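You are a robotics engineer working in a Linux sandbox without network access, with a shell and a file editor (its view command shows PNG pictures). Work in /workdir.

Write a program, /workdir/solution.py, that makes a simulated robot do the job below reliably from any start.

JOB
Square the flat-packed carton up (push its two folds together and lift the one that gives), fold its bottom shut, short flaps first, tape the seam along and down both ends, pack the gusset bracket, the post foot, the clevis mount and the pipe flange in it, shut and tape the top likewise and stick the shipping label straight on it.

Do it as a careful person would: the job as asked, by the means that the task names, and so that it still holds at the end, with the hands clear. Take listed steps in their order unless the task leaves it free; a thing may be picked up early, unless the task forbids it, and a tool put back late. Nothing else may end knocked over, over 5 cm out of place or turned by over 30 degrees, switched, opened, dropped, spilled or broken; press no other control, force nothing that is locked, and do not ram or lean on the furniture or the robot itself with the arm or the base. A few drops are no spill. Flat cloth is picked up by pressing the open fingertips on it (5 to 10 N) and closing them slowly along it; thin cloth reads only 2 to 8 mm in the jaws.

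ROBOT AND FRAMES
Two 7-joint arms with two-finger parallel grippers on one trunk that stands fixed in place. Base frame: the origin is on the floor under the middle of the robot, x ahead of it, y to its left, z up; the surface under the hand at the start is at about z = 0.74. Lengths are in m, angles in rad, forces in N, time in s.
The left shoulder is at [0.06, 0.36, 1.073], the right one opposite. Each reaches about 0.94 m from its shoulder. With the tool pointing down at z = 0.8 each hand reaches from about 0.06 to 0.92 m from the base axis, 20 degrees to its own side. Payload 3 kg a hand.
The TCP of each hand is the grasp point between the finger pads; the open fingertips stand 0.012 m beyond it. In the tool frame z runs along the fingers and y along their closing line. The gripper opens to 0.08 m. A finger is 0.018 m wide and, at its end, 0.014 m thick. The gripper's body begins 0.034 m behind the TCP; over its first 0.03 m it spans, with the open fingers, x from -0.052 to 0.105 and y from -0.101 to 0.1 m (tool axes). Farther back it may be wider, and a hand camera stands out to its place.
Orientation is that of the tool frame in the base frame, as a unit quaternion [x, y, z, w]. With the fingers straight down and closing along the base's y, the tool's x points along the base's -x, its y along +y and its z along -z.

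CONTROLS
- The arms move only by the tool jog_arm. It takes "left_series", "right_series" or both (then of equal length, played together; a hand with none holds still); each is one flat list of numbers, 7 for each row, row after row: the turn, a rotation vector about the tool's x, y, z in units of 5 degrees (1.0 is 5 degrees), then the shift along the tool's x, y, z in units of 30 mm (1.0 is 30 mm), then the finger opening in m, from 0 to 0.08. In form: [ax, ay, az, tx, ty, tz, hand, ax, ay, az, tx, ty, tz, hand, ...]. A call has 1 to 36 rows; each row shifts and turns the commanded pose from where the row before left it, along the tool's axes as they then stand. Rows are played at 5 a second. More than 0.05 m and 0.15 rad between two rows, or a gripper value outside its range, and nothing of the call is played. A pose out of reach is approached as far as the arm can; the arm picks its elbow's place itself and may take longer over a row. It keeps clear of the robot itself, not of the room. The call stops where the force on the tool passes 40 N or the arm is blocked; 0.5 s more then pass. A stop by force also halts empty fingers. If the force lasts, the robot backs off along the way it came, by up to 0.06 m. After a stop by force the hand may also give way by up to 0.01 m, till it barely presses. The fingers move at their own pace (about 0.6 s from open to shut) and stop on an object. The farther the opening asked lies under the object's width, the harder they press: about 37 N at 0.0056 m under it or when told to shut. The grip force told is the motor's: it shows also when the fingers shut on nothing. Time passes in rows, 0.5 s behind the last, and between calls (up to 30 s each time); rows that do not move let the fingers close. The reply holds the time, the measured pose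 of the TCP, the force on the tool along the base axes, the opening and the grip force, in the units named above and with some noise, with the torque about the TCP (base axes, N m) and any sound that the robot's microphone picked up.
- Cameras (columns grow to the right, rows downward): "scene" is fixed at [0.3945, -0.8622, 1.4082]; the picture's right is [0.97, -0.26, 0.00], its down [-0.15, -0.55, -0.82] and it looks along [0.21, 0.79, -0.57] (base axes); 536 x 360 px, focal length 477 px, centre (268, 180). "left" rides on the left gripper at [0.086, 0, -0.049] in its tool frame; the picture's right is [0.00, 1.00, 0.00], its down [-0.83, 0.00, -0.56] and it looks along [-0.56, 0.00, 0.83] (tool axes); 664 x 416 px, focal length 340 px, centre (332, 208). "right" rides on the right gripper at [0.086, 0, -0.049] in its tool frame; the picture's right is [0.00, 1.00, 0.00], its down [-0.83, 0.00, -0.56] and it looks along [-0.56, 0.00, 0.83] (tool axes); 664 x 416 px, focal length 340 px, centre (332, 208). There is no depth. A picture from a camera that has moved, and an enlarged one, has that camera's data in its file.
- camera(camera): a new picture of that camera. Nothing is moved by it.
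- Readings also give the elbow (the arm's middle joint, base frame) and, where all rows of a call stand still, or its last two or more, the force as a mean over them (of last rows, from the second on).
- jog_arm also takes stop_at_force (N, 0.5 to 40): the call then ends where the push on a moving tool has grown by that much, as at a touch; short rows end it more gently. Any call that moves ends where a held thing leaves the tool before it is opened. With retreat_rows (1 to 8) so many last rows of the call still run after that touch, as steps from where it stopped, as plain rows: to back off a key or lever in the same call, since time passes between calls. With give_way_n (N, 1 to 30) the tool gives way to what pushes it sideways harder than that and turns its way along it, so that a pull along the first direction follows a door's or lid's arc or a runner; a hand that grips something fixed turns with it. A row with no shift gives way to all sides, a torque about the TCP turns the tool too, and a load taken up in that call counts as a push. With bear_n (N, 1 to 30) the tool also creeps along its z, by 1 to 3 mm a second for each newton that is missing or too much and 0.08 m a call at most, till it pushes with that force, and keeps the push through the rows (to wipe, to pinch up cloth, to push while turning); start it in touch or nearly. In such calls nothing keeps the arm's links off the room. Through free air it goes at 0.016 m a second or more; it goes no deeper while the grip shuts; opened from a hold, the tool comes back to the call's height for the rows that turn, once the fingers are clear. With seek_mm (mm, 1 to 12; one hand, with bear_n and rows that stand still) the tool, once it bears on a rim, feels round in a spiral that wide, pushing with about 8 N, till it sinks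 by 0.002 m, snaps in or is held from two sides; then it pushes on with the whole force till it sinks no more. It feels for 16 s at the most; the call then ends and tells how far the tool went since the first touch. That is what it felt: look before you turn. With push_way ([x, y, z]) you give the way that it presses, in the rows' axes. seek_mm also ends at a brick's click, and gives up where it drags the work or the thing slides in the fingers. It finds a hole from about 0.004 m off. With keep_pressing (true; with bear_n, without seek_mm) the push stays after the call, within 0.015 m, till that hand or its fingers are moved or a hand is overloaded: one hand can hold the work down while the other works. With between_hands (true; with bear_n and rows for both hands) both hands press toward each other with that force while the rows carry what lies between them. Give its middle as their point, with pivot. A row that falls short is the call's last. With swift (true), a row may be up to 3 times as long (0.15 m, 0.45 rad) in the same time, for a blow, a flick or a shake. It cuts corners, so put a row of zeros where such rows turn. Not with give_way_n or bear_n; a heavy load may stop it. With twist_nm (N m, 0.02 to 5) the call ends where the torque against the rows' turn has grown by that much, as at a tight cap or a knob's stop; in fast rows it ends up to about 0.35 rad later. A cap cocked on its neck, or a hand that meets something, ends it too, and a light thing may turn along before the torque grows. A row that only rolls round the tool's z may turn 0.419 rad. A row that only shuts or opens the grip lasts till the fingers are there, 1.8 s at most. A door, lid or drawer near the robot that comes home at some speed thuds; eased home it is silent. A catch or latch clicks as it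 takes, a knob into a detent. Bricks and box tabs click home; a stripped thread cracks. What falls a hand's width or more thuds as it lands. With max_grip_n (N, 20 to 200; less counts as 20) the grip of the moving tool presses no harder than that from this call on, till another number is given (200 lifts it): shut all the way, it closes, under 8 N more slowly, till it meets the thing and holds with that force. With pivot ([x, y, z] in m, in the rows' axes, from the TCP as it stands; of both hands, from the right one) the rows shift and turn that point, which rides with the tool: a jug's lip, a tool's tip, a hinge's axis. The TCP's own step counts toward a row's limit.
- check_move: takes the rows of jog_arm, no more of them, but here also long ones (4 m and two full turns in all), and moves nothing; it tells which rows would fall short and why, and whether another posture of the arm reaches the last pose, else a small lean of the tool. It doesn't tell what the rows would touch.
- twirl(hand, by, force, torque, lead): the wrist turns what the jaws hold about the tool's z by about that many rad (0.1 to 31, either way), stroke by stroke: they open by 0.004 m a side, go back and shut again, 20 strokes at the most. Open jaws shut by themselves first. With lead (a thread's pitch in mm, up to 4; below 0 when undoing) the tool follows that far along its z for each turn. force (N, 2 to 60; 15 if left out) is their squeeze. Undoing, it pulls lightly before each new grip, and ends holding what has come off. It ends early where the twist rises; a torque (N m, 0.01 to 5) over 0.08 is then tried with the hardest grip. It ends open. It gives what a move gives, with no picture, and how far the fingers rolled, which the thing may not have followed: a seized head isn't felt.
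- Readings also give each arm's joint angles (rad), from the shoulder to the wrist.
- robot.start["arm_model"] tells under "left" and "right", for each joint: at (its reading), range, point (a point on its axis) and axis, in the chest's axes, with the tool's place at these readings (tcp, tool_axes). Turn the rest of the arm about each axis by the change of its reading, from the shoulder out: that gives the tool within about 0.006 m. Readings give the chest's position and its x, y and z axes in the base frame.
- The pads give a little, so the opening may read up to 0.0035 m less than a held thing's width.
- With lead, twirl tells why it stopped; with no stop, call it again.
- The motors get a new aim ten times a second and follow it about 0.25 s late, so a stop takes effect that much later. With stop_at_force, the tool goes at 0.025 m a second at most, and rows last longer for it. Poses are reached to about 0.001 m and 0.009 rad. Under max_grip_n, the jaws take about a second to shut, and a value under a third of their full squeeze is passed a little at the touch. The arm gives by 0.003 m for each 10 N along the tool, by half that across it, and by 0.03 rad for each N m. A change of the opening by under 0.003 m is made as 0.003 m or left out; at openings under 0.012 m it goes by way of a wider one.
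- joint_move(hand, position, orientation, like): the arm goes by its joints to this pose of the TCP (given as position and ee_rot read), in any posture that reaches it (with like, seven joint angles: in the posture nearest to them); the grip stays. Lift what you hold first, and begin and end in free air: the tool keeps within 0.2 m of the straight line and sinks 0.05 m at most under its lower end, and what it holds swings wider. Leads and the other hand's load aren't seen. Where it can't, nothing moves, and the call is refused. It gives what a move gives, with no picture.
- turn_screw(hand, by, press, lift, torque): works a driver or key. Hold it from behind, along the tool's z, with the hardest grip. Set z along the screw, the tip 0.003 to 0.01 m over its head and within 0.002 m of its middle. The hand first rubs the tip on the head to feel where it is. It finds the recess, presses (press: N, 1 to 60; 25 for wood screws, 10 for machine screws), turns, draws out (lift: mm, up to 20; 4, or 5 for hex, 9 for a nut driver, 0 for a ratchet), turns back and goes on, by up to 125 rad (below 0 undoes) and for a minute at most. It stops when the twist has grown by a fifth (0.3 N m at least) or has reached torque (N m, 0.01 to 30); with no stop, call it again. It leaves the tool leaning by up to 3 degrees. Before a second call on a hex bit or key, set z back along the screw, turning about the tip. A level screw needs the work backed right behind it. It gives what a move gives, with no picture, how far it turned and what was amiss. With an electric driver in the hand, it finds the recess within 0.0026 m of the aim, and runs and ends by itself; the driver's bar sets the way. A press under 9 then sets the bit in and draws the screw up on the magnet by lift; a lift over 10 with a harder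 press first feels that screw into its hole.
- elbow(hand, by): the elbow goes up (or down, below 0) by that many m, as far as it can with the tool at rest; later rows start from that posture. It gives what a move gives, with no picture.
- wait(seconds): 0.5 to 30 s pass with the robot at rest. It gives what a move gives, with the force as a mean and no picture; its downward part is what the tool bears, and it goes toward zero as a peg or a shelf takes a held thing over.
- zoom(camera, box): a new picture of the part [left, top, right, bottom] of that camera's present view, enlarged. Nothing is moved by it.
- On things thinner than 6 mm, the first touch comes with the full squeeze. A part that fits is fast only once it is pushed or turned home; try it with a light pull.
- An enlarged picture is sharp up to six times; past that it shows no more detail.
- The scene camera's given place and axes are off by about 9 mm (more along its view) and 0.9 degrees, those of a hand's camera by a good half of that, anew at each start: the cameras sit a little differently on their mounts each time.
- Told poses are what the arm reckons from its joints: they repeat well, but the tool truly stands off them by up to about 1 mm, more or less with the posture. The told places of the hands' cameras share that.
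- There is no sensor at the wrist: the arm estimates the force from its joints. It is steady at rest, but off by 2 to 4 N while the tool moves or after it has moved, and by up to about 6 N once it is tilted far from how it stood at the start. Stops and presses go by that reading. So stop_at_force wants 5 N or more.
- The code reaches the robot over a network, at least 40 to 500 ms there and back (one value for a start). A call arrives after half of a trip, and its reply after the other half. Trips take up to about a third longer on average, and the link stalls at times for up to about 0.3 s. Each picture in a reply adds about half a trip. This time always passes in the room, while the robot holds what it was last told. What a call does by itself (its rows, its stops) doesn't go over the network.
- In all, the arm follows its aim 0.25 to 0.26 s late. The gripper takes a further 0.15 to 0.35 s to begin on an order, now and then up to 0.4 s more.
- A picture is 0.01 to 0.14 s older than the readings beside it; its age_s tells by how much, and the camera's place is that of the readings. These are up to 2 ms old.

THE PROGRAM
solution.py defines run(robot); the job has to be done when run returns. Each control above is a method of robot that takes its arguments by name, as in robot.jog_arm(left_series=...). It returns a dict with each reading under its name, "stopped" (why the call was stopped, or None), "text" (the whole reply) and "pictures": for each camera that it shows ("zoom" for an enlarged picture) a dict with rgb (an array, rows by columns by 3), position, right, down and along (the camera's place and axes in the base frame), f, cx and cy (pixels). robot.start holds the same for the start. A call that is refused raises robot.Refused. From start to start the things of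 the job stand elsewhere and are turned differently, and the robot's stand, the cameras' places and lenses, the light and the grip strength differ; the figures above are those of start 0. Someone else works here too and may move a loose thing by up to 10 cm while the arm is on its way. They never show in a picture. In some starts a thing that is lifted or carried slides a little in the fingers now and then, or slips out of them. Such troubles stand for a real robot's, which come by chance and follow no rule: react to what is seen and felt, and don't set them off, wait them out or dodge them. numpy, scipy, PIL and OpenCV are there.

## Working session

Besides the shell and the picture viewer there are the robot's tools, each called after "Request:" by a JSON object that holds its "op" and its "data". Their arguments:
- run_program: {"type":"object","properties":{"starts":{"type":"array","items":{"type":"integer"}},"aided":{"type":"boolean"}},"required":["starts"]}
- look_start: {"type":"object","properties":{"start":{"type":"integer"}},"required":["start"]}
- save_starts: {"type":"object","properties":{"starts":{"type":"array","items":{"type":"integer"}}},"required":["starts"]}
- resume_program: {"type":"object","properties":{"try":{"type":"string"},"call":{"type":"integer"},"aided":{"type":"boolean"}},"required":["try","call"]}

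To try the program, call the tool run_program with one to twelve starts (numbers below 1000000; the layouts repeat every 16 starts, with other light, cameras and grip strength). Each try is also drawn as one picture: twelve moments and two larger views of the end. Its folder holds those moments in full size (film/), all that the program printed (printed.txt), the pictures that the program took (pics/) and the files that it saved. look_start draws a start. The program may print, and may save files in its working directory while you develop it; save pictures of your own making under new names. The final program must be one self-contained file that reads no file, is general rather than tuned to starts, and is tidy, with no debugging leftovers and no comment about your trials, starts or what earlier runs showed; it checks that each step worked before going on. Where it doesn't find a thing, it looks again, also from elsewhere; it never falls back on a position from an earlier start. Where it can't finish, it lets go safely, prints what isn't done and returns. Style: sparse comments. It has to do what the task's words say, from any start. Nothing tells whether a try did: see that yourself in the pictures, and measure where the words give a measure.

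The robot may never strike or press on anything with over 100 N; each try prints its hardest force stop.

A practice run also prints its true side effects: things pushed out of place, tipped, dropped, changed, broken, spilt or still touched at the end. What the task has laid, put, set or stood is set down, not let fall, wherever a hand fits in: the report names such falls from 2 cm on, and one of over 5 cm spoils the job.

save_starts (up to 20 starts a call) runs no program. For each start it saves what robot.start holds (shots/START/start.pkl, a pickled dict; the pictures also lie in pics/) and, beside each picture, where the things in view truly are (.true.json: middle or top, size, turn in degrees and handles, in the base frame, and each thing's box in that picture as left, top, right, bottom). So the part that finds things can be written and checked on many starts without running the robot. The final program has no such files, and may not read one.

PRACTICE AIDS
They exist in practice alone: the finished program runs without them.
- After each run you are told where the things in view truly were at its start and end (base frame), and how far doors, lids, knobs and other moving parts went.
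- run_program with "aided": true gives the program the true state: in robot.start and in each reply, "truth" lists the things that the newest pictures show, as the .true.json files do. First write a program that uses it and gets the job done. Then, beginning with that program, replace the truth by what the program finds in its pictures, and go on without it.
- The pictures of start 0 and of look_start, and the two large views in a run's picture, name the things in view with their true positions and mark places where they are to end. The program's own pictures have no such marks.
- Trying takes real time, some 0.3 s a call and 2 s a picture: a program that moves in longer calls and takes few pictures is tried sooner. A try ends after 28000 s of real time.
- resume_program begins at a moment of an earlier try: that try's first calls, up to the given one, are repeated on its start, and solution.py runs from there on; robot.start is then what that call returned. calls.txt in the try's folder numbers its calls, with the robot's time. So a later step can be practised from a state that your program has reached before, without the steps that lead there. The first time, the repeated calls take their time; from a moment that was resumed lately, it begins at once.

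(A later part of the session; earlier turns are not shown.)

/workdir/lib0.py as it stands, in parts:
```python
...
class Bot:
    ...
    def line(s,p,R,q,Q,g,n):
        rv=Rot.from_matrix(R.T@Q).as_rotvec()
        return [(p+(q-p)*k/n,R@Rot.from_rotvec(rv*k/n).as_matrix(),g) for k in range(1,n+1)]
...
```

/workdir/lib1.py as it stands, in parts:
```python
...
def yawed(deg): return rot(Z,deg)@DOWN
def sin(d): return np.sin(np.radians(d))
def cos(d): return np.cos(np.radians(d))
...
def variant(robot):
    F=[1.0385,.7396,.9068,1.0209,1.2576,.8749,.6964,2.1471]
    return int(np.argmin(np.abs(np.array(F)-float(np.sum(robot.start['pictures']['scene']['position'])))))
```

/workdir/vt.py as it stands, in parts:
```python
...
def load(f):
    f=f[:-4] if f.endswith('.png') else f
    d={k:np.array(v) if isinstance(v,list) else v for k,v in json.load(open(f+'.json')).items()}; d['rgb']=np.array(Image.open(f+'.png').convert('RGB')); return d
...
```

Request:
{"op": "run_program", "data": {"starts": [10,26,42,58,74,90], "aided": true}}

```text
start 10: the program ran to its end; ended at 53 s after 18 calls; force stops 0; side effects: ship carton left is still touched; ship label feed is still touched; picture: runs/014_start10/film.png
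truly, at the start (base frame, m): flat-packed carton middle [0.64, -0.175, 0.742], turned -90.0 degrees; gusset bracket middle [0.517, 0.029, 0.759], turned -105.0 degrees; flat-packed carton inside top [0.595, -0.175, 0.818], turned -90.0 degrees; post foot middle [0.511, 0.21, 0.759], turned -106.0 degrees; clevis mount middle [0.642, 0.018, 0.759], turned -134.0 degrees; pipe flange middle [0.655, 0.166, 0.758], turned 30.0 degrees; shipping label middle [0.75, 0.06, 0.815], turned -90.0 degrees; flat-packed carton back wall middle [0.64, -0.325, 0.751], turned to 178.0 degrees (shut 90.0, open 0.0); flat-packed carton back bottom flap middle [0.551, -0.325, 0.751], turned to 0.0 degrees (shut 90.0, open 0.0); flat-packed carton back top flap middle [0.729, -0.325, 0.751], turned to 0.0 degrees (shut 90.0, open 0.0); flat-packed carton front bottom flap middle [0.551, -0.175, 0.742], turned to 0.0 degrees (shut 90.0, open 0.0); flat-packed carton left wall middle [0.64, -0.145, 0.748], turned to 2.0 degrees (shut 90.0, open 0.0); flat-packed carton left bottom flap middle [0.555, -0.145, 0.748], turned to 0.0 degrees (shut 90.0, open 0.0); small crate middle [0.71, 0.33, 0.777], turned 1.0 degrees; flat-packed carton front top flap middle [0.729, -0.175, 0.742], turned to 0.0 degrees (shut 90.0, open 0.0); red tape gun middle [0.664, -0.573, 0.769], turned 5.0 degrees
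truly, at the end (base frame, m): flat-packed carton middle [0.639, -0.183, 0.746], turned -90.0 degrees; gusset bracket middle [0.517, 0.029, 0.759], turned -105.0 degrees; flat-packed carton inside top [0.594, -0.185, 0.822], turned -90.0 degrees; post foot middle [0.511, 0.21, 0.759], turned -106.0 degrees; clevis mount middle [0.642, 0.015, 0.759], turned -134.0 degrees; pipe flange middle [0.655, 0.166, 0.758], turned 30.0 degrees; shipping label middle [0.75, 0.06, 0.815], turned -90.0 degrees; flat-packed carton left wall middle [0.639, -0.137, 0.797], turned to 38.1 degrees (shut 90.0, open 0.0); flat-packed carton left bottom flap middle [0.554, -0.137, 0.797], turned to 0.0 degrees (shut 90.0, open 0.0); flat-packed carton left top flap middle [0.724, -0.138, 0.797], turned to 0.0 degrees (shut 90.0, open 0.0); flat-packed carton right wall middle [0.638, -0.35, 0.786], turned to 38.1 degrees (shut 90.0, open 0.0); flat-packed carton front bottom flap middle [0.55, -0.182, 0.746], turned to 0.1 degrees (shut 90.0, open 0.0); flat-packed carton front top flap middle [0.728, -0.183, 0.746], turned to 0.0 degrees (shut 90.0, open 0.0); red tape gun middle [0.664, -0.573, 0.769], turned 5.0 degrees; flat-packed carton back wall middle [0.638, -0.304, 0.838], turned to 141.9 degrees (shut 90.0, open 0.0); flat-packed carton right top flap middle [0.723, -0.35, 0.786], turned to -0.0 degrees (shut 90.0, open 0.0)
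truly, parts that move: flat-packed carton back wall turns from 90 (shut) to 0 (open) degrees: 178 at the start, 94 to 178 on the way, 141.9 at the end; flat-packed carton back bottom flap turns from 90 (shut) to 0 (open) degrees: 0 at the start, 0 to 0 on the way, 0 at the end; flat-packed carton back top flap turns from 90 (shut) to 0 (open) degrees: 0 at the start, 0 to 0 on the way, 0 at the end; flat-packed carton front bottom flap turns from 90 (shut) to 0 (open) degrees: 0 at the start, 0 to 0.1 on the way, 0.1 at the end; flat-packed carton left wall turns from 90 (shut) to 0 (open) degrees: 2 at the start, 2 to 86 on the way, 38.1 at the end; flat-packed carton left bottom flap turns from 90 (shut) to 0 (open) degrees: 0 at the start, 0 to 0 on the way, 0 at the end; flat-packed carton front top flap turns from 90 (shut) to 0 (open) degrees: 0 at the start, 0 to 0 on the way, 0 at the end; flat-packed carton left top flap turns from 90 (shut) to 0 (open) degrees: 0 at the start, 0 to 0 on the way, 0 at the end
variant 0 0 0.742 15 0.748 20
0 t8 l:[642 -61 754] e[2 6 0] F[ 1 11  2] r:[ 640 -440  758] e[ 0 -6  1] F[ -2 -15   0] C[0.641, -0.174, 0.742] y-90 t0 bw:178 lw:2 
8 t10 l:[641 -61 754] e[1 6 0] F[ 0 12  2] r:[ 640 -440  778] e[ 0 -6  0] F[ -2 -15   0] C[0.641, -0.174, 0.748] y-90 t3 bw:178 lw:2 
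16 t11 l:[641 -60 754] e[1 7 0] F[-2 14  3] r:[ 641 -437  800] e[ 1 -8  1] F[ -2 -20   2] C[0.641, -0.173, 0.754] y-90 t7 bw:178 lw:2 
24 t12 l:[642 -59 754] e[2 8 0] F[-2 17  3] r:[ 640 -432  821] e[  0 -10   3] F[ -2 -21   6] C[0.641, -0.171, 0.76] y-90 t10 bw:178 lw:2 
32 t14 l:[642 -61 754] e[ 2  6 -1] F[-1 12  4] r:[ 641 -416  839] e[ 1 -4  2] F[ -2 -13   4] C[0.641, -0.176, 0.742] y-90 t0 bw:145 lw:35 
50 t16 l:[641 -62 754] e[ 1  3 -1] F[-1  6  0] r:[ 641 -384  874] e[ 1 -2  2] F[-3 -8  7] C[0.641, -0.179, 0.743] y-90 t0 bw:125 lw:55 
65 t19 l:[640 -62 756] e[0 1 0] F[-1  1  0] r:[ 640 -349  894] e[ 0 -1  0] F[-2 -3  2] C[0.64, -0.18, 0.745] y-90 t2 bw:108 lw:72 
78 t21 l:[640 -63 758] e[ 0 -1  2] F[ 0 -2  3] r:[ 640 -317  904] e[ 0 -1  0] F[-2 -4  0] C[0.639, -0.183, 0.748] y-90 t3 bw:94 lw:86 
held t42 l:[640 -63 758] e[ 0 -1  2] F[ 0 -2  4] r:[ 640 -317  904] e[ 0 -1  0] F[-2 -4  0] C[0.639, -0.183, 0.747] y-90 t3 bw:94 lw:86 
55 t44 l:[640 -63 758] e[ 0 -1  2] F[ 0 -2  4] r:[ 641 -374  883] e[ 1 -3  3] F[-4 -7  9] C[0.639, -0.183, 0.746] y-90 t3 bw:117 lw:63 rw:63 
rel t47 l:[640 -63 758] e[ 0 -1  2] F[ 0 -2  4] r:[ 640 -461  880] e[ 0  0 -1] F[-1 -2  2] C[0.639, -0.183, 0.746] y-90 t2 bw:142 lw:38 
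 t53 l:[640 -63 758] e[ 0 -1  2] F[ 0 -3  4] r:[ 640 -461  879] e[ 0  0 -1] F[-2 -3  1] C[0.639, -0.183, 0.746] y-90 t2 bw:142 lw:38

start 26: the program ran to its end; ended at 37 s after 18 calls; force stops 0; side effects: ship label feed is still touched; picture: runs/014_start26/film.png
truly, at the start (base frame, m): flat-packed carton middle [0.64, -0.175, 0.742], turned -90.0 degrees; gusset bracket middle [0.517, 0.029, 0.759], turned -105.0 degrees; flat-packed carton inside top [0.595, -0.175, 0.818], turned -90.0 degrees; post foot middle [0.511, 0.21, 0.759], turned -106.0 degrees; clevis mount middle [0.642, 0.018, 0.759], turned -134.0 degrees; pipe flange middle [0.655, 0.166, 0.758], turned 30.0 degrees; shipping label middle [0.75, 0.06, 0.815], turned -90.0 degrees; flat-packed carton back wall middle [0.64, -0.325, 0.751], turned to 178.0 degrees (shut 90.0, open 0.0); flat-packed carton back bottom flap middle [0.551, -0.325, 0.751], turned to 0.0 degrees (shut 90.0, open 0.0); flat-packed carton right bottom flap middle [0.555, -0.355, 0.744], turned to -0.0 degrees (shut 90.0, open 0.0); flat-packed carton front bottom flap middle [0.551, -0.175, 0.742], turned to 0.0 degrees (shut 90.0, open 0.0); flat-packed carton left bottom flap middle [0.555, -0.145, 0.748], turned to 0.0 degrees (shut 90.0, open 0.0); flat-packed carton left wall middle [0.64, -0.145, 0.748], turned to 2.0 degrees (shut 90.0, open 0.0); flat-packed carton back top flap middle [0.729, -0.325, 0.751], turned to 0.0 degrees (shut 90.0, open 0.0); small crate middle [0.71, 0.33, 0.777], turned 1.0 degrees; flat-packed carton front top flap middle [0.729, -0.175, 0.742], turned to 0.0 degrees (shut 90.0, open 0.0)
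truly, at the end (base frame, m): flat-packed carton middle [0.64, -0.185, 0.742], turned -90.0 degrees; gusset bracket middle [0.517, 0.029, 0.759], turned -105.0 degrees; flat-packed carton inside top [0.595, -0.185, 0.818], turned -90.0 degrees; post foot middle [0.511, 0.21, 0.759], turned -106.0 degrees; clevis mount middle [0.642, 0.014, 0.759], turned -134.0 degrees; pipe flange middle [0.655, 0.166, 0.758], turned 30.0 degrees; shipping label middle [0.75, 0.06, 0.815], turned -90.0 degrees; flat-packed carton left wall middle [0.64, -0.14, 0.789], turned to 35.5 degrees (shut 90.0, open 0.0); flat-packed carton left top flap middle [0.725, -0.14, 0.789], turned to 0.0 degrees (shut 90.0, open 0.0); flat-packed carton left bottom flap middle [0.555, -0.14, 0.789], turned to 0.0 degrees (shut 90.0, open 0.0); flat-packed carton right wall middle [0.64, -0.352, 0.786], turned to 35.5 degrees (shut 90.0, open 0.0); flat-packed carton front top flap middle [0.729, -0.185, 0.742], turned to 0.0 degrees (shut 90.0, open 0.0); flat-packed carton front bottom flap middle [0.551, -0.185, 0.742], turned to 0.1 degrees (shut 90.0, open 0.0); flat-packed carton back wall middle [0.64, -0.307, 0.833], turned to 144.5 degrees (shut 90.0, open 0.0); red tape gun middle [0.663, -0.573, 0.769], turned 5.0 degrees; flat-packed carton right bottom flap middle [0.555, -0.352, 0.786], turned to -0.0 degrees (shut 90.0, open 0.0)
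truly, parts that move: flat-packed carton back wall turns from 90 (shut) to 0 (open) degrees: 178 at the start, 93.1 to 178 on the way, 144.5 at the end; flat-packed carton back bottom flap turns from 90 (shut) to 0 (open) degrees: 0 at the start, 0 to 0 on the way, 0 at the end; flat-packed carton right bottom flap turns from 90 (shut) to 0 (open) degrees: -0 at the start, -0 to -0 on the way, -0 at the end; flat-packed carton front bottom flap turns from 90 (shut) to 0 (open) degrees: 0 at the start, 0 to 0.1 on the way, 0.1 at the end; flat-packed carton left bottom flap turns from 90 (shut) to 0 (open) degrees: 0 at the start, 0 to 0 on the way, 0 at the end; flat-packed carton left wall turns from 90 (shut) to 0 (open) degrees: 2 at the start, 2 to 86.9 on the way, 35.5 at the end; flat-packed carton back top flap turns from 90 (shut) to 0 (open) degrees: 0 at the start, 0 to 0 on the way, 0 at the end; flat-packed carton front top flap turns from 90 (shut) to 0 (open) degrees: 0 at the start, 0 to 0 on the way, 0 at the end
variant 1 11 0.744 15 0.748 1
0 t9 l:[642 -60 754] e[2 5 0] F[-2 13  6] r:[ 640 -441  758] e[ 0 -7  1] F[  0 -12   1] C[0.641, -0.175, 0.742] y-90 t0 bw:178 lw:2 
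8 t10 l:[642 -59 754] e[ 2  6 -1] F[-1 13  4] r:[ 640 -440  779] e[ 0 -7  1] F[ -1 -13   1] C[0.641, -0.174, 0.748] y-90 t3 bw:178 lw:2 
16 t12 l:[642 -60 754] e[ 2  5 -1] F[-1 11  3] r:[ 640 -435  800] e[ 0 -6  1] F[ -1 -10   2] C[0.641, -0.176, 0.742] y-90 t0 bw:162 lw:18 
24 t14 l:[642 -60 754] e[ 2  5 -1] F[-1 11  2] r:[ 640 -427  820] e[ 0 -5  2] F[ -1 -11   3] C[0.641, -0.176, 0.742] y-90 t0 bw:154 lw:27 
32 t15 l:[641 -61 754] e[ 1  4 -1] F[-2  9  2] r:[ 641 -416  839] e[ 1 -4  2] F[-1 -9  4] C[0.641, -0.177, 0.742] y-90 t0 bw:145 lw:35 
50 t18 l:[640 -62 754] e[ 0  3 -1] F[-2  6  1] r:[ 641 -384  874] e[ 1 -3  2] F[-1 -5  7] C[0.641, -0.179, 0.742] y-90 t0 bw:126 lw:54 
65 t20 l:[640 -63 756] e[0 0 0] F[-1  3  1] r:[ 640 -350  894] e[ 0 -2  1] F[-1 -3  7] C[0.641, -0.182, 0.745] y-90 t2 bw:108 lw:72 
78 t23 l:[640 -64 758] e[ 0 -2  1] F[-2 -3  4] r:[ 640 -316  904] e[0 0 0] F[ 0 -1  3] C[0.64, -0.186, 0.747] y-90 t2 bw:93 lw:87 
held t25 l:[640 -64 758] e[ 0 -2  1] F[-2 -2  4] r:[ 640 -316  903] e[ 0  0 -1] F[ 0 -1  3] C[0.64, -0.186, 0.746] y-90 t2 bw:93 lw:87 
55 t28 l:[640 -64 758] e[ 0 -2  1] F[-2 -2  4] r:[ 640 -374  884] e[ 0 -3  4] F[-2 -4 11] C[0.64, -0.185, 0.745] y-90 t2 bw:117 lw:63 rw:63 
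rel t31 l:[640 -64 758] e[ 0 -2  1] F[-2 -3  4] r:[ 639 -461  880] e[-1  0  0] F[0 1 3] C[0.64, -0.185, 0.742] y-90 t0 bw:144 lw:36 
 t37 l:[640 -64 758] e[ 0 -2  1] F[-2 -3  4] r:[ 639 -461  880] e[-1  0  0] F[0 1 3] C[0.64, -0.185, 0.742] y-90 t0 bw:144 lw:36

start 42: the program ran to its end; ended at 66 s after 18 calls; force stops 0; side effects: ship label feed is still touched; picture: runs/014_start42/film.png
truly, at the start (base frame, m): flat-packed carton middle [0.64, -0.175, 0.742], turned -90.0 degrees; gusset bracket middle [0.517, 0.029, 0.759], turned -105.0 degrees; flat-packed carton inside top [0.595, -0.175, 0.818], turned -90.0 degrees; post foot middle [0.511, 0.21, 0.759], turned -106.0 degrees; clevis mount middle [0.642, 0.018, 0.759], turned -134.0 degrees; pipe flange middle [0.655, 0.166, 0.758], turned 30.0 degrees; shipping label middle [0.75, 0.06, 0.815], turned -90.0 degrees; flat-packed carton back bottom flap middle [0.551, -0.325, 0.751], turned to 0.0 degrees (shut 90.0, open 0.0); flat-packed carton right bottom flap middle [0.555, -0.355, 0.744], turned to -0.0 degrees (shut 90.0, open 0.0); flat-packed carton front bottom flap middle [0.551, -0.175, 0.742], turned to 0.0 degrees (shut 90.0, open 0.0); flat-packed carton left bottom flap middle [0.555, -0.145, 0.748], turned to 0.0 degrees (shut 90.0, open 0.0); flat-packed carton back wall middle [0.64, -0.325, 0.751], turned to 178.0 degrees (shut 90.0, open 0.0); small crate middle [0.71, 0.33, 0.777], turned 1.0 degrees; flat-packed carton right wall middle [0.64, -0.355, 0.744], turned to 2.0 degrees (shut 90.0, open 0.0); flat-packed carton left wall middle [0.64, -0.145, 0.748], turned to 2.0 degrees (shut 90.0, open 0.0); label feeder middle [0.776, 0.06, 0.777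], turned -90.0 degrees
truly, at the end (base frame, m): flat-packed carton middle [0.64, -0.184, 0.742], turned -90.0 degrees; gusset bracket middle [0.517, 0.029, 0.759], turned -105.0 degrees; flat-packed carton inside top [0.596, -0.184, 0.818], turned -90.0 degrees; post foot middle [0.511, 0.21, 0.759], turned -106.0 degrees; clevis mount middle [0.642, 0.015, 0.759], turned -134.0 degrees; pipe flange middle [0.655, 0.166, 0.758], turned 30.0 degrees; shipping label middle [0.75, 0.06, 0.815], turned -90.0 degrees; flat-packed carton left wall middle [0.64, -0.136, 0.793], turned to 39.2 degrees (shut 90.0, open 0.0); flat-packed carton left top flap middle [0.725, -0.136, 0.793], turned to 0.0 degrees (shut 90.0, open 0.0); flat-packed carton left bottom flap middle [0.555, -0.136, 0.793], turned to 0.0 degrees (shut 90.0, open 0.0); flat-packed carton right wall middle [0.64, -0.348, 0.79], turned to 39.2 degrees (shut 90.0, open 0.0); flat-packed carton front top flap middle [0.729, -0.184, 0.742], turned to 0.0 degrees (shut 90.0, open 0.0); flat-packed carton front bottom flap middle [0.551, -0.184, 0.742], turned to 0.1 degrees (shut 90.0, open 0.0); red tape gun middle [0.664, -0.573, 0.769], turned 5.0 degrees; flat-packed carton back wall middle [0.64, -0.3, 0.84], turned to 140.8 degrees (shut 90.0, open 0.0); flat-packed carton right bottom flap middle [0.555, -0.348, 0.79], turned to -0.0 degrees (shut 90.0, open 0.0)
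truly, parts that move: flat-packed carton back bottom flap turns from 90 (shut) to 0 (open) degrees: 0 at the start, 0 to 0 on the way, 0 at the end; flat-packed carton right bottom flap turns from 90 (shut) to 0 (open) degrees: -0 at the start, -0 to -0 on the way, -0 at the end; flat-packed carton front bottom flap turns from 90 (shut) to 0 (open) degrees: 0 at the start, 0 to 0.1 on the way, 0.1 at the end; flat-packed carton left bottom flap turns from 90 (shut) to 0 (open) degrees: 0 at the start, 0 to 0 on the way, 0 at the end; flat-packed carton back wall turns from 90 (shut) to 0 (open) degrees: 178 at the start, 93.5 to 178 on the way, 140.8 at the end; flat-packed carton right wall turns from 90 (shut) to 0 (open) degrees: 2 at the start, 2 to 86.5 on the way, 39.2 at the end; flat-packed carton left wall turns from 90 (shut) to 0 (open) degrees: 2 at the start, 2 to 86.5 on the way, 39.2 at the end; flat-packed carton left top flap turns from 90 (shut) to 0 (open) degrees: 0 at the start, 0 to 0 on the way, 0 at the end
variant 2 11 0.744 25 0.749 30
0 t9 l:[642 -60 754] e[2 5 0] F[-1 12  2] r:[ 640 -442  757] e[ 0 -6  1] F[  2 -11   1] C[0.641, -0.175, 0.742] y-90 t0 bw:178 lw:2 
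8 t10 l:[642 -59 754] e[ 2  6 -1] F[-1 12  2] r:[ 640 -441  778] e[ 0 -6  1] F[  3 -12   2] C[0.641, -0.174, 0.748] y-90 t3 bw:178 lw:2 
16 t12 l:[642 -59 754] e[ 2  5 -1] F[-1 12  2] r:[ 640 -436  798] e[-1 -5  1] F[  1 -11   2] C[0.641, -0.175, 0.742] y-90 t0 bw:162 lw:18 
24 t14 l:[642 -60 754] e[ 2  5 -1] F[ 0 11  1] r:[ 640 -428  818] e[ 0 -5  1] F[ 2 -8  4] C[0.642, -0.176, 0.742] y-90 t0 bw:153 lw:27 
32 t15 l:[641 -60 754] e[ 1  4 -1] F[ 0  9 -1] r:[ 640 -418  837] e[ 0 -4  2] F[ 2 -8  5] C[0.641, -0.177, 0.742] y-90 t0 bw:145 lw:35 
50 t18 l:[641 -62 754] e[ 1  3 -1] F[-1  7  0] r:[ 640 -385  873] e[ 0 -2  2] F[ 0 -4  6] C[0.641, -0.179, 0.742] y-90 t0 bw:126 lw:54 
65 t20 l:[640 -62 756] e[0 1 0] F[ 0  2 -2] r:[ 640 -350  893] e[ 0 -1  1] F[ 0 -2  4] C[0.64, -0.182, 0.744] y-90 t1 bw:108 lw:72 
78 t22 l:[640 -63 758] e[ 0 -1  2] F[-1 -4  3] r:[ 640 -318  903] e[0 0 0] F[ 1 -3  3] C[0.64, -0.184, 0.747] y-90 t2 bw:94 lw:86 
held t53 l:[640 -63 758] e[ 0 -1  2] F[ 0 -4  3] r:[ 640 -317  903] e[0 0 0] F[ 1 -2  3] C[0.64, -0.184, 0.747] y-90 t2 bw:94 lw:86 
55 t56 l:[640 -63 758] e[ 0 -1  2] F[ 0 -4  3] r:[ 640 -375  882] e[ 0 -3  3] F[-2 -4  9] C[0.64, -0.184, 0.746] y-90 t2 bw:117 lw:63 rw:63 
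rel t59 l:[640 -63 758] e[ 0 -1  2] F[ 0 -4  3] r:[ 640 -462  879] e[0 0 0] F[2 1 0] C[0.64, -0.184, 0.742] y-90 t0 bw:141 lw:39 rw:39 
 t65 l:[640 -63 758] e[ 0 -1  2] F[-1 -4  3] r:[ 640 -462  879] e[0 0 0] F[1 1 0] C[0.64, -0.184, 0.742] y-90 t0 bw:141 lw:39 rw:39

start 58: the program ran to its end; ended at 13 s after 9 calls; force stops 0; side effects: ship carton right is still touched; ship carton left is still touched; picture: runs/014_start58/film.png
truly, at the start (base frame, m): flat-packed carton middle [0.64, -0.175, 0.742], turned -90.0 degrees; gusset bracket middle [0.517, 0.029, 0.759], turned -105.0 degrees; flat-packed carton inside top [0.595, -0.175, 0.818], turned -90.0 degrees; post foot middle [0.511, 0.21, 0.759], turned -106.0 degrees; clevis mount middle [0.642, 0.018, 0.759], turned -134.0 degrees; pipe flange middle [0.655, 0.166, 0.758], turned 30.0 degrees; shipping label middle [0.75, 0.06, 0.815], turned -90.0 degrees; flat-packed carton back bottom flap middle [0.551, -0.325, 0.751], turned to 0.0 degrees (shut 90.0, open 0.0); flat-packed carton front bottom flap middle [0.551, -0.175, 0.742], turned to 0.0 degrees (shut 90.0, open 0.0); flat-packed carton left bottom flap middle [0.555, -0.145, 0.748], turned to 0.0 degrees (shut 90.0, open 0.0); flat-packed carton right bottom flap middle [0.555, -0.355, 0.744], turned to -0.0 degrees (shut 90.0, open 0.0); small crate middle [0.71, 0.33, 0.777], turned 1.0 degrees; flat-packed carton back wall middle [0.64, -0.325, 0.751], turned to 178.0 degrees (shut 90.0, open 0.0); flat-packed carton left wall middle [0.64, -0.145, 0.748], turned to 2.0 degrees (shut 90.0, open 0.0); flat-packed carton right wall middle [0.64, -0.355, 0.744], turned to 2.0 degrees (shut 90.0, open 0.0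); label feeder middle [0.776, 0.06, 0.777], turned -90.0 degrees
truly, at the end (base frame, m): flat-packed carton middle [0.642, -0.168, 0.766], turned -90.0 degrees; gusset bracket middle [0.517, 0.029, 0.759], turned -105.0 degrees; post foot middle [0.511, 0.21, 0.759], turned -106.0 degrees; clevis mount middle [0.642, 0.018, 0.759], turned -134.0 degrees; pipe flange middle [0.655, 0.166, 0.758], turned 30.0 degrees; shipping label middle [0.75, 0.06, 0.815], turned -90.0 degrees; flat-packed carton left wall middle [0.642, -0.137, 0.765], turned to 2.0 degrees (shut 90.0, open 0.0); flat-packed carton left bottom flap middle [0.557, -0.137, 0.765], turned to 0.0 degrees (shut 90.0, open 0.0); flat-packed carton left top flap middle [0.727, -0.137, 0.765], turned to 0.0 degrees (shut 90.0, open 0.0); flat-packed carton back wall middle [0.642, -0.311, 0.81], turned to 178.0 degrees (shut 90.0, open 0.0); flat-packed carton right bottom flap middle [0.557, -0.342, 0.811], turned to -0.0 degrees (shut 90.0, open 0.0); flat-packed carton front bottom flap middle [0.553, -0.167, 0.766], turned to 0.0 degrees (shut 90.0, open 0.0); flat-packed carton front top flap middle [0.731, -0.168, 0.766], turned to 0.0 degrees (shut 90.0, open 0.0); flat-packed carton back top flap middle [0.73, -0.312, 0.81], turned to 0.0 degrees (shut 90.0, open 0.0); flat-packed carton back bottom flap middle [0.553, -0.311, 0.81], turned to 0.0 degrees (shut 90.0, open 0.0); red tape gun middle [0.663, -0.573, 0.769], turned 5.0 degrees
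truly, parts that move: flat-packed carton back bottom flap turns from 90 (shut) to 0 (open) degrees: 0 at the start, 0 to 0 on the way, 0 at the end; flat-packed carton front bottom flap turns from 90 (shut) to 0 (open) degrees: 0 at the start, 0 to 0 on the way, 0 at the end; flat-packed carton left bottom flap turns from 90 (shut) to 0 (open) degrees: 0 at the start, 0 to 0 on the way, 0 at the end; flat-packed carton right bottom flap turns from 90 (shut) to 0 (open) degrees: -0 at the start, -0 to -0 on the way, -0 at the end; flat-packed carton back wall turns from 90 (shut) to 0 (open) degrees: 178 at the start, 178 to 178 on the way, 178 at the end; flat-packed carton left wall turns from 90 (shut) to 0 (open) degrees: 2 at the start, 2 to 2 on the way, 2 at the end; flat-packed carton right wall turns from 90 (shut) to 0 (open) degrees: 2 at the start, 2 to 2 on the way, 2 at the end; flat-packed carton left top flap turns from 90 (shut) to 0 (open) degrees: 0 at the start, 0 to 0 on the way, 0 at the end
variant 3 0 0.742 15 0.746 5
0 t7 l:[641 -61 754] e[1 6 0] F[-2 12  2] r:[ 640 -441  756] e[ 0 -6  1] F[ -1 -16  -2] C[0.641, -0.175, 0.742] y-90 t0 bw:178 lw:2 
8 t9 l:[641 -61 754] e[1 6 0] F[-1 12  3] r:[ 640 -440  776] e[ 0 -7  0] F[ -1 -14   0] C[0.641, -0.174, 0.748] y-90 t3 bw:178 lw:2 
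16 t10 l:[641 -60 754] e[1 7 0] F[-2 14  3] r:[ 640 -438  798] e[ 0 -9  2] F[  1 -15   1] C[0.641, -0.173, 0.754] y-90 t7 bw:178 lw:2 
24 t12 l:[642 -58 754] e[2 9 0] F[-2 18  5] r:[ 641 -432  818] e[  1 -11   2] F[  0 -21   0] C[0.642, -0.171, 0.76] y-90 t10 bw:178 lw:2 
32 t13 l:[643 -56 754] e[ 3 11  0] F[-2 22  5] r:[ 641 -426  839] e[  1 -14   4] F[  0 -28   5] C[0.642, -0.168, 0.766] y-90 t13 bw:178 lw:2

start 74: the program ran to its end; ended at 40 s after 18 calls; force stops 0; side effects: ship clevis is still touched; ship label feed is still touched; picture: runs/014_start74/film.png
truly, at the start (base frame, m): flat-packed carton middle [0.64, -0.175, 0.742], turned -90.0 degrees; gusset bracket middle [0.517, 0.029, 0.759], turned -105.0 degrees; flat-packed carton inside top [0.595, -0.175, 0.818], turned -90.0 degrees; post foot middle [0.511, 0.21, 0.759], turned -106.0 degrees; clevis mount middle [0.642, 0.018, 0.759], turned -134.0 degrees; pipe flange middle [0.655, 0.166, 0.758], turned 30.0 degrees; shipping label middle [0.75, 0.06, 0.815], turned -90.0 degrees; flat-packed carton back wall middle [0.64, -0.325, 0.751], turned to 178.0 degrees (shut 90.0, open 0.0); flat-packed carton back bottom flap middle [0.551, -0.325, 0.751], turned to 0.0 degrees (shut 90.0, open 0.0); flat-packed carton back top flap middle [0.729, -0.325, 0.751], turned to 0.0 degrees (shut 90.0, open 0.0); flat-packed carton front bottom flap middle [0.551, -0.175, 0.742], turned to 0.0 degrees (shut 90.0, open 0.0); flat-packed carton left wall middle [0.64, -0.145, 0.748], turned to 2.0 degrees (shut 90.0, open 0.0); flat-packed carton left bottom flap middle [0.555, -0.145, 0.748], turned to 0.0 degrees (shut 90.0, open 0.0); flat-packed carton front top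 flap middle [0.729, -0.175, 0.742], turned to 0.0 degrees (shut 90.0, open 0.0); flat-packed carton left top flap middle [0.725, -0.145, 0.748], turned to 0.0 degrees (shut 90.0, open 0.0); small crate middle [0.71, 0.33, 0.777], turned 1.0 degrees
truly, at the end (base frame, m): flat-packed carton middle [0.64, -0.184, 0.742], turned -91.0 degrees; gusset bracket middle [0.517, 0.029, 0.759], turned -105.0 degrees; post foot middle [0.511, 0.21, 0.759], turned -106.0 degrees; clevis mount middle [0.642, 0.015, 0.759], turned -134.0 degrees; pipe flange middle [0.655, 0.166, 0.758], turned 30.0 degrees; shipping label middle [0.75, 0.06, 0.815], turned -90.0 degrees; flat-packed carton left wall middle [0.64, -0.138, 0.79], turned to 36.4 degrees (shut 90.0, open 0.0); flat-packed carton left bottom flap middle [0.555, -0.137, 0.79], turned to 0.0 degrees (shut 90.0, open 0.0); flat-packed carton left top flap middle [0.725, -0.139, 0.79], turned to 0.0 degrees (shut 90.0, open 0.0); flat-packed carton right wall middle [0.638, -0.35, 0.787], turned to 36.4 degrees (shut 90.0, open 0.0); flat-packed carton front bottom flap middle [0.551, -0.183, 0.742], turned to 0.2 degrees (shut 90.0, open 0.0); flat-packed carton front top flap middle [0.729, -0.185, 0.742], turned to 0.0 degrees (shut 90.0, open 0.0); red tape gun middle [0.664, -0.573, 0.769], turned 5.0 degrees; flat-packed carton back wall middle [0.638, -0.304, 0.835], turned to 143.6 degrees (shut 90.0, open 0.0); flat-packed carton right top flap middle [0.723, -0.351, 0.787], turned to -0.0 degrees (shut 90.0, open 0.0); flat-packed carton right bottom flap middle [0.553, -0.349, 0.787], turned to -0.0 degrees (shut 90.0, open 0.0)
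truly, parts that move: flat-packed carton back wall turns from 90 (shut) to 0 (open) degrees: 178 at the start, 94.5 to 178 on the way, 143.6 at the end; flat-packed carton back bottom flap turns from 90 (shut) to 0 (open) degrees: 0 at the start, 0 to 0 on the way, 0 at the end; flat-packed carton back top flap turns from 90 (shut) to 0 (open) degrees: 0 at the start, 0 to 0 on the way, 0 at the end; flat-packed carton front bottom flap turns from 90 (shut) to 0 (open) degrees: 0 at the start, 0 to 0.2 on the way, 0.2 at the end; flat-packed carton left wall turns from 90 (shut) to 0 (open) degrees: 2 at the start, 2 to 85.5 on the way, 36.4 at the end; flat-packed carton left bottom flap turns from 90 (shut) to 0 (open) degrees: 0 at the start, 0 to 0 on the way, 0 at the end; flat-packed carton front top flap turns from 90 (shut) to 0 (open) degrees: 0 at the start, 0 to 0 on the way, 0 at the end; flat-packed carton left top flap turns from 90 (shut) to 0 (open) degrees: 0 at the start, 0 to 0 on the way, 0 at the end
variant 4 0 0.742 15 0.7505 5
0 t8 l:[641 -61 755] e[1 6 1] F[-1 12  1] r:[ 641 -441  760] e[ 1 -6  1] F[ -1 -10  -1] C[0.641, -0.175, 0.742] y-90 t0 bw:178 lw:2 
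8 t10 l:[641 -61 755] e[1 6 1] F[-2 13  1] r:[ 640 -439  781] e[ 0 -6  1] F[  0 -10  -1] C[0.641, -0.174, 0.748] y-90 t3 bw:178 lw:2 
16 t11 l:[642 -61 754] e[2 6 0] F[-2 14  2] r:[ 641 -434  803] e[ 1 -5  2] F[  0 -10   2] C[0.641, -0.175, 0.742] y-90 t0 bw:161 lw:19 
24 t13 l:[641 -63 754] e[1 4 0] F[-1 11  0] r:[ 640 -426  822] e[ 0 -5  2] F[ 0 -8  2] C[0.641, -0.177, 0.742] y-90 t0 bw:153 lw:27 
32 t15 l:[641 -63 754] e[1 4 0] F[-1  9  0] r:[ 641 -415  841] e[ 1 -3  2] F[-1 -5  4] C[0.641, -0.178, 0.742] y-90 t0 bw:144 lw:36 
50 t17 l:[640 -64 754] e[ 0  2 -1] F[ 0  4 -3] r:[ 641 -383  876] e[ 1 -2  1] F[-2 -4  2] C[0.641, -0.181, 0.742] y-90 t0 bw:125 lw:55 
65 t20 l:[640 -63 756] e[0 0 0] F[ 2  2 -2] r:[ 641 -348  895] e[ 1  0 -1] F[-1 -2  1] C[0.64, -0.181, 0.746] y-90 t2 bw:108 lw:72 
78 t22 l:[640 -63 758] e[ 0 -1  2] F[ 2 -1  3] r:[ 640 -316  907] e[0 0 0] F[-2 -4  1] C[0.64, -0.184, 0.749] y-90 t2 bw:95 lw:85 
held t28 l:[640 -63 758] e[ 0 -1  2] F[ 2 -1  3] r:[ 640 -316  906] e[0 0 0] F[-2 -3  1] C[0.64, -0.184, 0.749] y-90 t2 bw:94 lw:86 
55 t31 l:[640 -63 758] e[ 0 -1  2] F[ 2 -1  4] r:[ 641 -372  884] e[ 1 -1  1] F[-1  0  2] C[0.639, -0.183, 0.746] y-90 t2 bw:117 lw:63 rw:63 
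rel t34 l:[640 -63 758] e[ 0 -1  2] F[ 2 -1  4] r:[ 640 -461  883] e[0 0 0] F[-2  3 -1] C[0.639, -0.183, 0.745] y-90 t2 bw:143 lw:37 
 t40 l:[640 -63 759] e[ 0 -1  2] F[ 2 -1  4] r:[ 640 -461  883] e[0 0 0] F[-2  3 -1] C[0.64, -0.184, 0.742] y-91 t0 bw:144 lw:36

start 90: the program ran to its end; ended at 15 s after 9 calls; force stops 0; side effects: ship carton right is still touched; ship carton left is still touched; picture: runs/014_start90/film.png
truly, at the start (base frame, m): flat-packed carton middle [0.64, -0.175, 0.742], turned -90.0 degrees; gusset bracket middle [0.517, 0.029, 0.759], turned -105.0 degrees; flat-packed carton inside top [0.595, -0.175, 0.818], turned -90.0 degrees; post foot middle [0.511, 0.21, 0.759], turned -106.0 degrees; clevis mount middle [0.642, 0.018, 0.759], turned -134.0 degrees; pipe flange middle [0.655, 0.166, 0.758], turned 30.0 degrees; shipping label middle [0.75, 0.06, 0.815], turned -90.0 degrees; flat-packed carton back bottom flap middle [0.551, -0.325, 0.751], turned to 0.0 degrees (shut 90.0, open 0.0); flat-packed carton right bottom flap middle [0.555, -0.355, 0.744], turned to -0.0 degrees (shut 90.0, open 0.0); flat-packed carton front bottom flap middle [0.551, -0.175, 0.742], turned to 0.0 degrees (shut 90.0, open 0.0); flat-packed carton left bottom flap middle [0.555, -0.145, 0.748], turned to 0.0 degrees (shut 90.0, open 0.0); small crate middle [0.71, 0.33, 0.777], turned 1.0 degrees; flat-packed carton back wall middle [0.64, -0.325, 0.751], turned to 178.0 degrees (shut 90.0, open 0.0); flat-packed carton right wall middle [0.64, -0.355, 0.744], turned to 2.0 degrees (shut 90.0, open 0.0); flat-packed carton left wall middle [0.64, -0.145, 0.748], turned to 2.0 degrees (shut 90.0, open 0.0); flat-packed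 carton back top flap middle [0.729, -0.325, 0.751], turned to 0.0 degrees (shut 90.0, open 0.0)
truly, at the end (base frame, m): flat-packed carton middle [0.642, -0.166, 0.766], turned -90.0 degrees; gusset bracket middle [0.517, 0.029, 0.759], turned -105.0 degrees; flat-packed carton inside top [0.597, -0.148, 0.841], turned -90.0 degrees; post foot middle [0.511, 0.21, 0.759], turned -106.0 degrees; clevis mount middle [0.642, 0.018, 0.759], turned -134.0 degrees; pipe flange middle [0.655, 0.166, 0.758], turned 30.0 degrees; shipping label middle [0.75, 0.06, 0.815], turned -90.0 degrees; flat-packed carton left wall middle [0.642, -0.135, 0.766], turned to 2.0 degrees (shut 90.0, open 0.0); flat-packed carton back wall middle [0.641, -0.31, 0.81], turned to 178.0 degrees (shut 90.0, open 0.0); flat-packed carton left top flap middle [0.727, -0.136, 0.766], turned to 0.0 degrees (shut 90.0, open 0.0); flat-packed carton right bottom flap middle [0.556, -0.34, 0.811], turned to -0.0 degrees (shut 90.0, open 0.0); flat-packed carton left bottom flap middle [0.557, -0.135, 0.766], turned to 0.0 degrees (shut 90.0, open 0.0); flat-packed carton right top flap middle [0.726, -0.341, 0.811], turned to -0.0 degrees (shut 90.0, open 0.0); flat-packed carton front top flap middle [0.73, -0.166, 0.766], turned to 0.0 degrees (shut 90.0, open 0.0); flat-packed carton back bottom flap middle [0.552, -0.309, 0.81], turned to 0.0 degrees (shut 90.0, open 0.0); flat-packed carton front bottom flap middle [0.553, -0.166, 0.766], turned to 0.0 degrees (shut 90.0, open 0.0)
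truly, parts that move: flat-packed carton back bottom flap turns from 90 (shut) to 0 (open) degrees: 0 at the start, 0 to 0 on the way, 0 at the end; flat-packed carton right bottom flap turns from 90 (shut) to 0 (open) degrees: -0 at the start, -0 to -0 on the way, -0 at the end; flat-packed carton front bottom flap turns from 90 (shut) to 0 (open) degrees: 0 at the start, 0 to 0 on the way, 0 at the end; flat-packed carton left bottom flap turns from 90 (shut) to 0 (open) degrees: 0 at the start, 0 to 0 on the way, 0 at the end; flat-packed carton back wall turns from 90 (shut) to 0 (open) degrees: 178 at the start, 178 to 178 on the way, 178 at the end; flat-packed carton right wall turns from 90 (shut) to 0 (open) degrees: 2 at the start, 2 to 2 on the way, 2 at the end; flat-packed carton left wall turns from 90 (shut) to 0 (open) degrees: 2 at the start, 2 to 2 on the way, 2 at the end; flat-packed carton back top flap turns from 90 (shut) to 0 (open) degrees: 0 at the start, 0 to 0 on the way, 0 at the end
variant 5 15 0.7455 0 0.742 5
0 t8 l:[642 -58 754] e[ 2  7 -1] F[-2 14  0] r:[ 640 -438  754] e[ 0 -6  0] F[  2 -13   0] C[0.641, -0.174, 0.742] y-90 t0 bw:178 lw:2 
8 t10 l:[642 -58 754] e[ 2  7 -2] F[-1 14 -1] r:[ 639 -437  775] e[-1 -7  0] F[  0 -14   0] C[0.64, -0.174, 0.748] y-90 t3 bw:178 lw:2 
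16 t11 l:[642 -57 754] e[ 2  7 -2] F[-2 15 -1] r:[ 640 -435  796] e[ 0 -9  1] F[  0 -17   1] C[0.641, -0.172, 0.754] y-90 t7 bw:178 lw:2 
24 t13 l:[642 -55 754] e[ 2  9 -2] F[-3 19  1] r:[ 640 -429  817] e[  0 -10   2] F[  1 -21   2] C[0.641, -0.17, 0.76] y-90 t10 bw:178 lw:2 
32 t15 l:[643 -52 754] e[ 3 12 -2] F[-4 25  0] r:[ 640 -422  837] e[  0 -13   3] F[  1 -27   5] C[0.642, -0.166, 0.766] y-90 t13 bw:178 lw:2
```

```bash
cd /workdir
cat kin.py; cat > tmp/map.py <<'EOF'
import json,glob,numpy as np,cv2
ims=[]
for s in range(16):
    T={}
    for f in glob.glob(f'shots/{s}/pics/*.true.json'):
        for t in json.load(open(f))['things']: T[(t['name'],tuple(t.get('centre',[0])))]=t
    im=np.full((270,400,3),255,np.uint8); S=280
    P=lambda x,y:(int((0.55-y)*S),int((1.2-x)*S))
    def box(c,sz,yaw,col):
        a=np.radians(yaw);u=np.array([np.cos(a),np.sin(a)]);v=np.array([-u[1],u[0]])
        q=[np.array(c[:2])+i*u*sz[0]/2+j*v*sz[1]/2 for i,j in((1,1),(1,-1),(-1,-1),(-1,1))]
        cv2.polylines(im,[np.array([P(*p) for p in q])],True,col,1)
    for x in np.arange(.3,1.2,.1): cv2.line(im,P(x,.55),P(x,-.9),(235,235,235)); cv2.putText(im,'%.1f'%x,P(x,.55),0,.3,(0,0,0))
    cv2.line(im,P(.3,0),P(1.2,0),(200,200,200))
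    for (n,_),t in T.items():
        if n=='flat-packed carton':
            a=np.radians(t['yaw']);u=np.array([np.cos(a),np.sin(a)]);box(np.array(t['centre'][:2])+u*.075,(.36,.25),t['yaw'],(0,90,160))
        elif 'size' in t and 'centre' in t: box(t['centre'],t['size'],t['yaw'],(0,0,255) if 'gun' in n else (255,0,0) if 'crate' in n else (0,150,0) if 'label' in n else (0,0,0))
    cv2.putText(im,str(s),(180,15),0,.5,(0,0,0)); cv2.rectangle(im,(0,0),(399,269),(0,0,0)); ims.append(im)
cv2.imwrite('tmp/a.png',np.vstack([np.hstack(ims[i:i+4]) for i in range(0,16,4)]))
EOF
python tmp/map.py
```

```text
import numpy as np, pickle
from scipy.spatial.transform import Rotation as Rot
from lib0 import *
ST=pickle.load(open('/workdir/shots/0/start.pkl','rb'))
def rod(a,t):
    K=np.array([[0,-a[2],a[1]],[a[2],0,-a[0]],[-a[1],a[0],0]]); return np.eye(3)+np.sin(t)*K+(1-np.cos(t))*K@K
class Arm:
    def __init__(s,h):
        m=ST['arm_model'][h]; s.h=h
        s.at=np.array(m['at']); s.rng=np.array(m['range']); s.pt=np.array(m['point'])+[0,0,1.073]; s.ax=np.array([unit(a) for a in m['axis']])
        s.tcp=np.array(m['tcp'])+[0,0,1.073]; s.R=Rot.from_matrix(np.array(m['tool_axes']).T).as_matrix()
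        s.home=np.array([0,0,0,2.2,0,1.0,0]); 
    def fk(s,q):
        R=np.eye(3); t=np.zeros(3); P=[];A=[]
        for i in range(7):
            P.append(R@s.pt[i]+t); A.append(R@s.ax[i]); r=rod(s.ax[i],q[i]-s.at[i])
            t=t+R@(s.pt[i]-r@s.pt[i]); R=R@r
        return R@s.tcp+t,R@s.R,np.array(P),np.array(A)
    def ik(s,p,Q,q,it=60,k=.05):
        q=q.copy(); mid=s.rng.mean(1); half=(s.rng[:,1]-s.rng[:,0])/2
        for i in range(it):
            x,R,P,A=s.fk(q); e=np.r_[p-x,.3*Rot.from_matrix(Q@R.T).as_rotvec()]
            J=np.vstack([np.cross(A,x-P).T,.3*A.T]); Ji=J.T@np.linalg.inv(J@J.T+1e-4*np.eye(6))
            u=(q-mid)/half; g=-(q-s.home)*.3-u**7*3
            d=Ji@e+(k if i<it-8 else 0)*(np.eye(7)-Ji@J)@g; d*=min(1,.2/np.abs(d).max())
            q=np.clip(q+d,s.rng[:,0],s.rng[:,1])
        x,R,P,A=s.fk(q)
        return q,np.linalg.norm(p-x)+.3*Rot.from_matrix(Q@R.T).magnitude()
    def follow(s,poses,q=None,verbose=True):
        q=s.at.copy() if q is None else q
        for p,Q in poses:
            x,R,_,_=s.fk(q); rv=Rot.from_matrix(R.T@Q).as_rotvec(); p=np.array(p,float)
            n=int(max(np.linalg.norm(rv)/.15,np.linalg.norm(p-x)/.04))+1; worst=0
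            for i in range(1,n+1):
                q,e=s.ik(x+(p-x)*i/n,R@Rot.from_rotvec(rv*i/n).as_matrix(),q,it=16); worst=max(worst,e)
            if verbose: print(p.round(2),'q',q.round(2),'err %.3f/%.3f'%(e,worst),'margin %.2f'%np.minimum(q-s.rng[:,0],s.rng[:,1]-q).min(),'elb',s.fk(q)[2][3].round(2),'wr',s.fk(q)[2][5].round(2))
        return q
L,Rr=Arm('left'),Arm('right')
```

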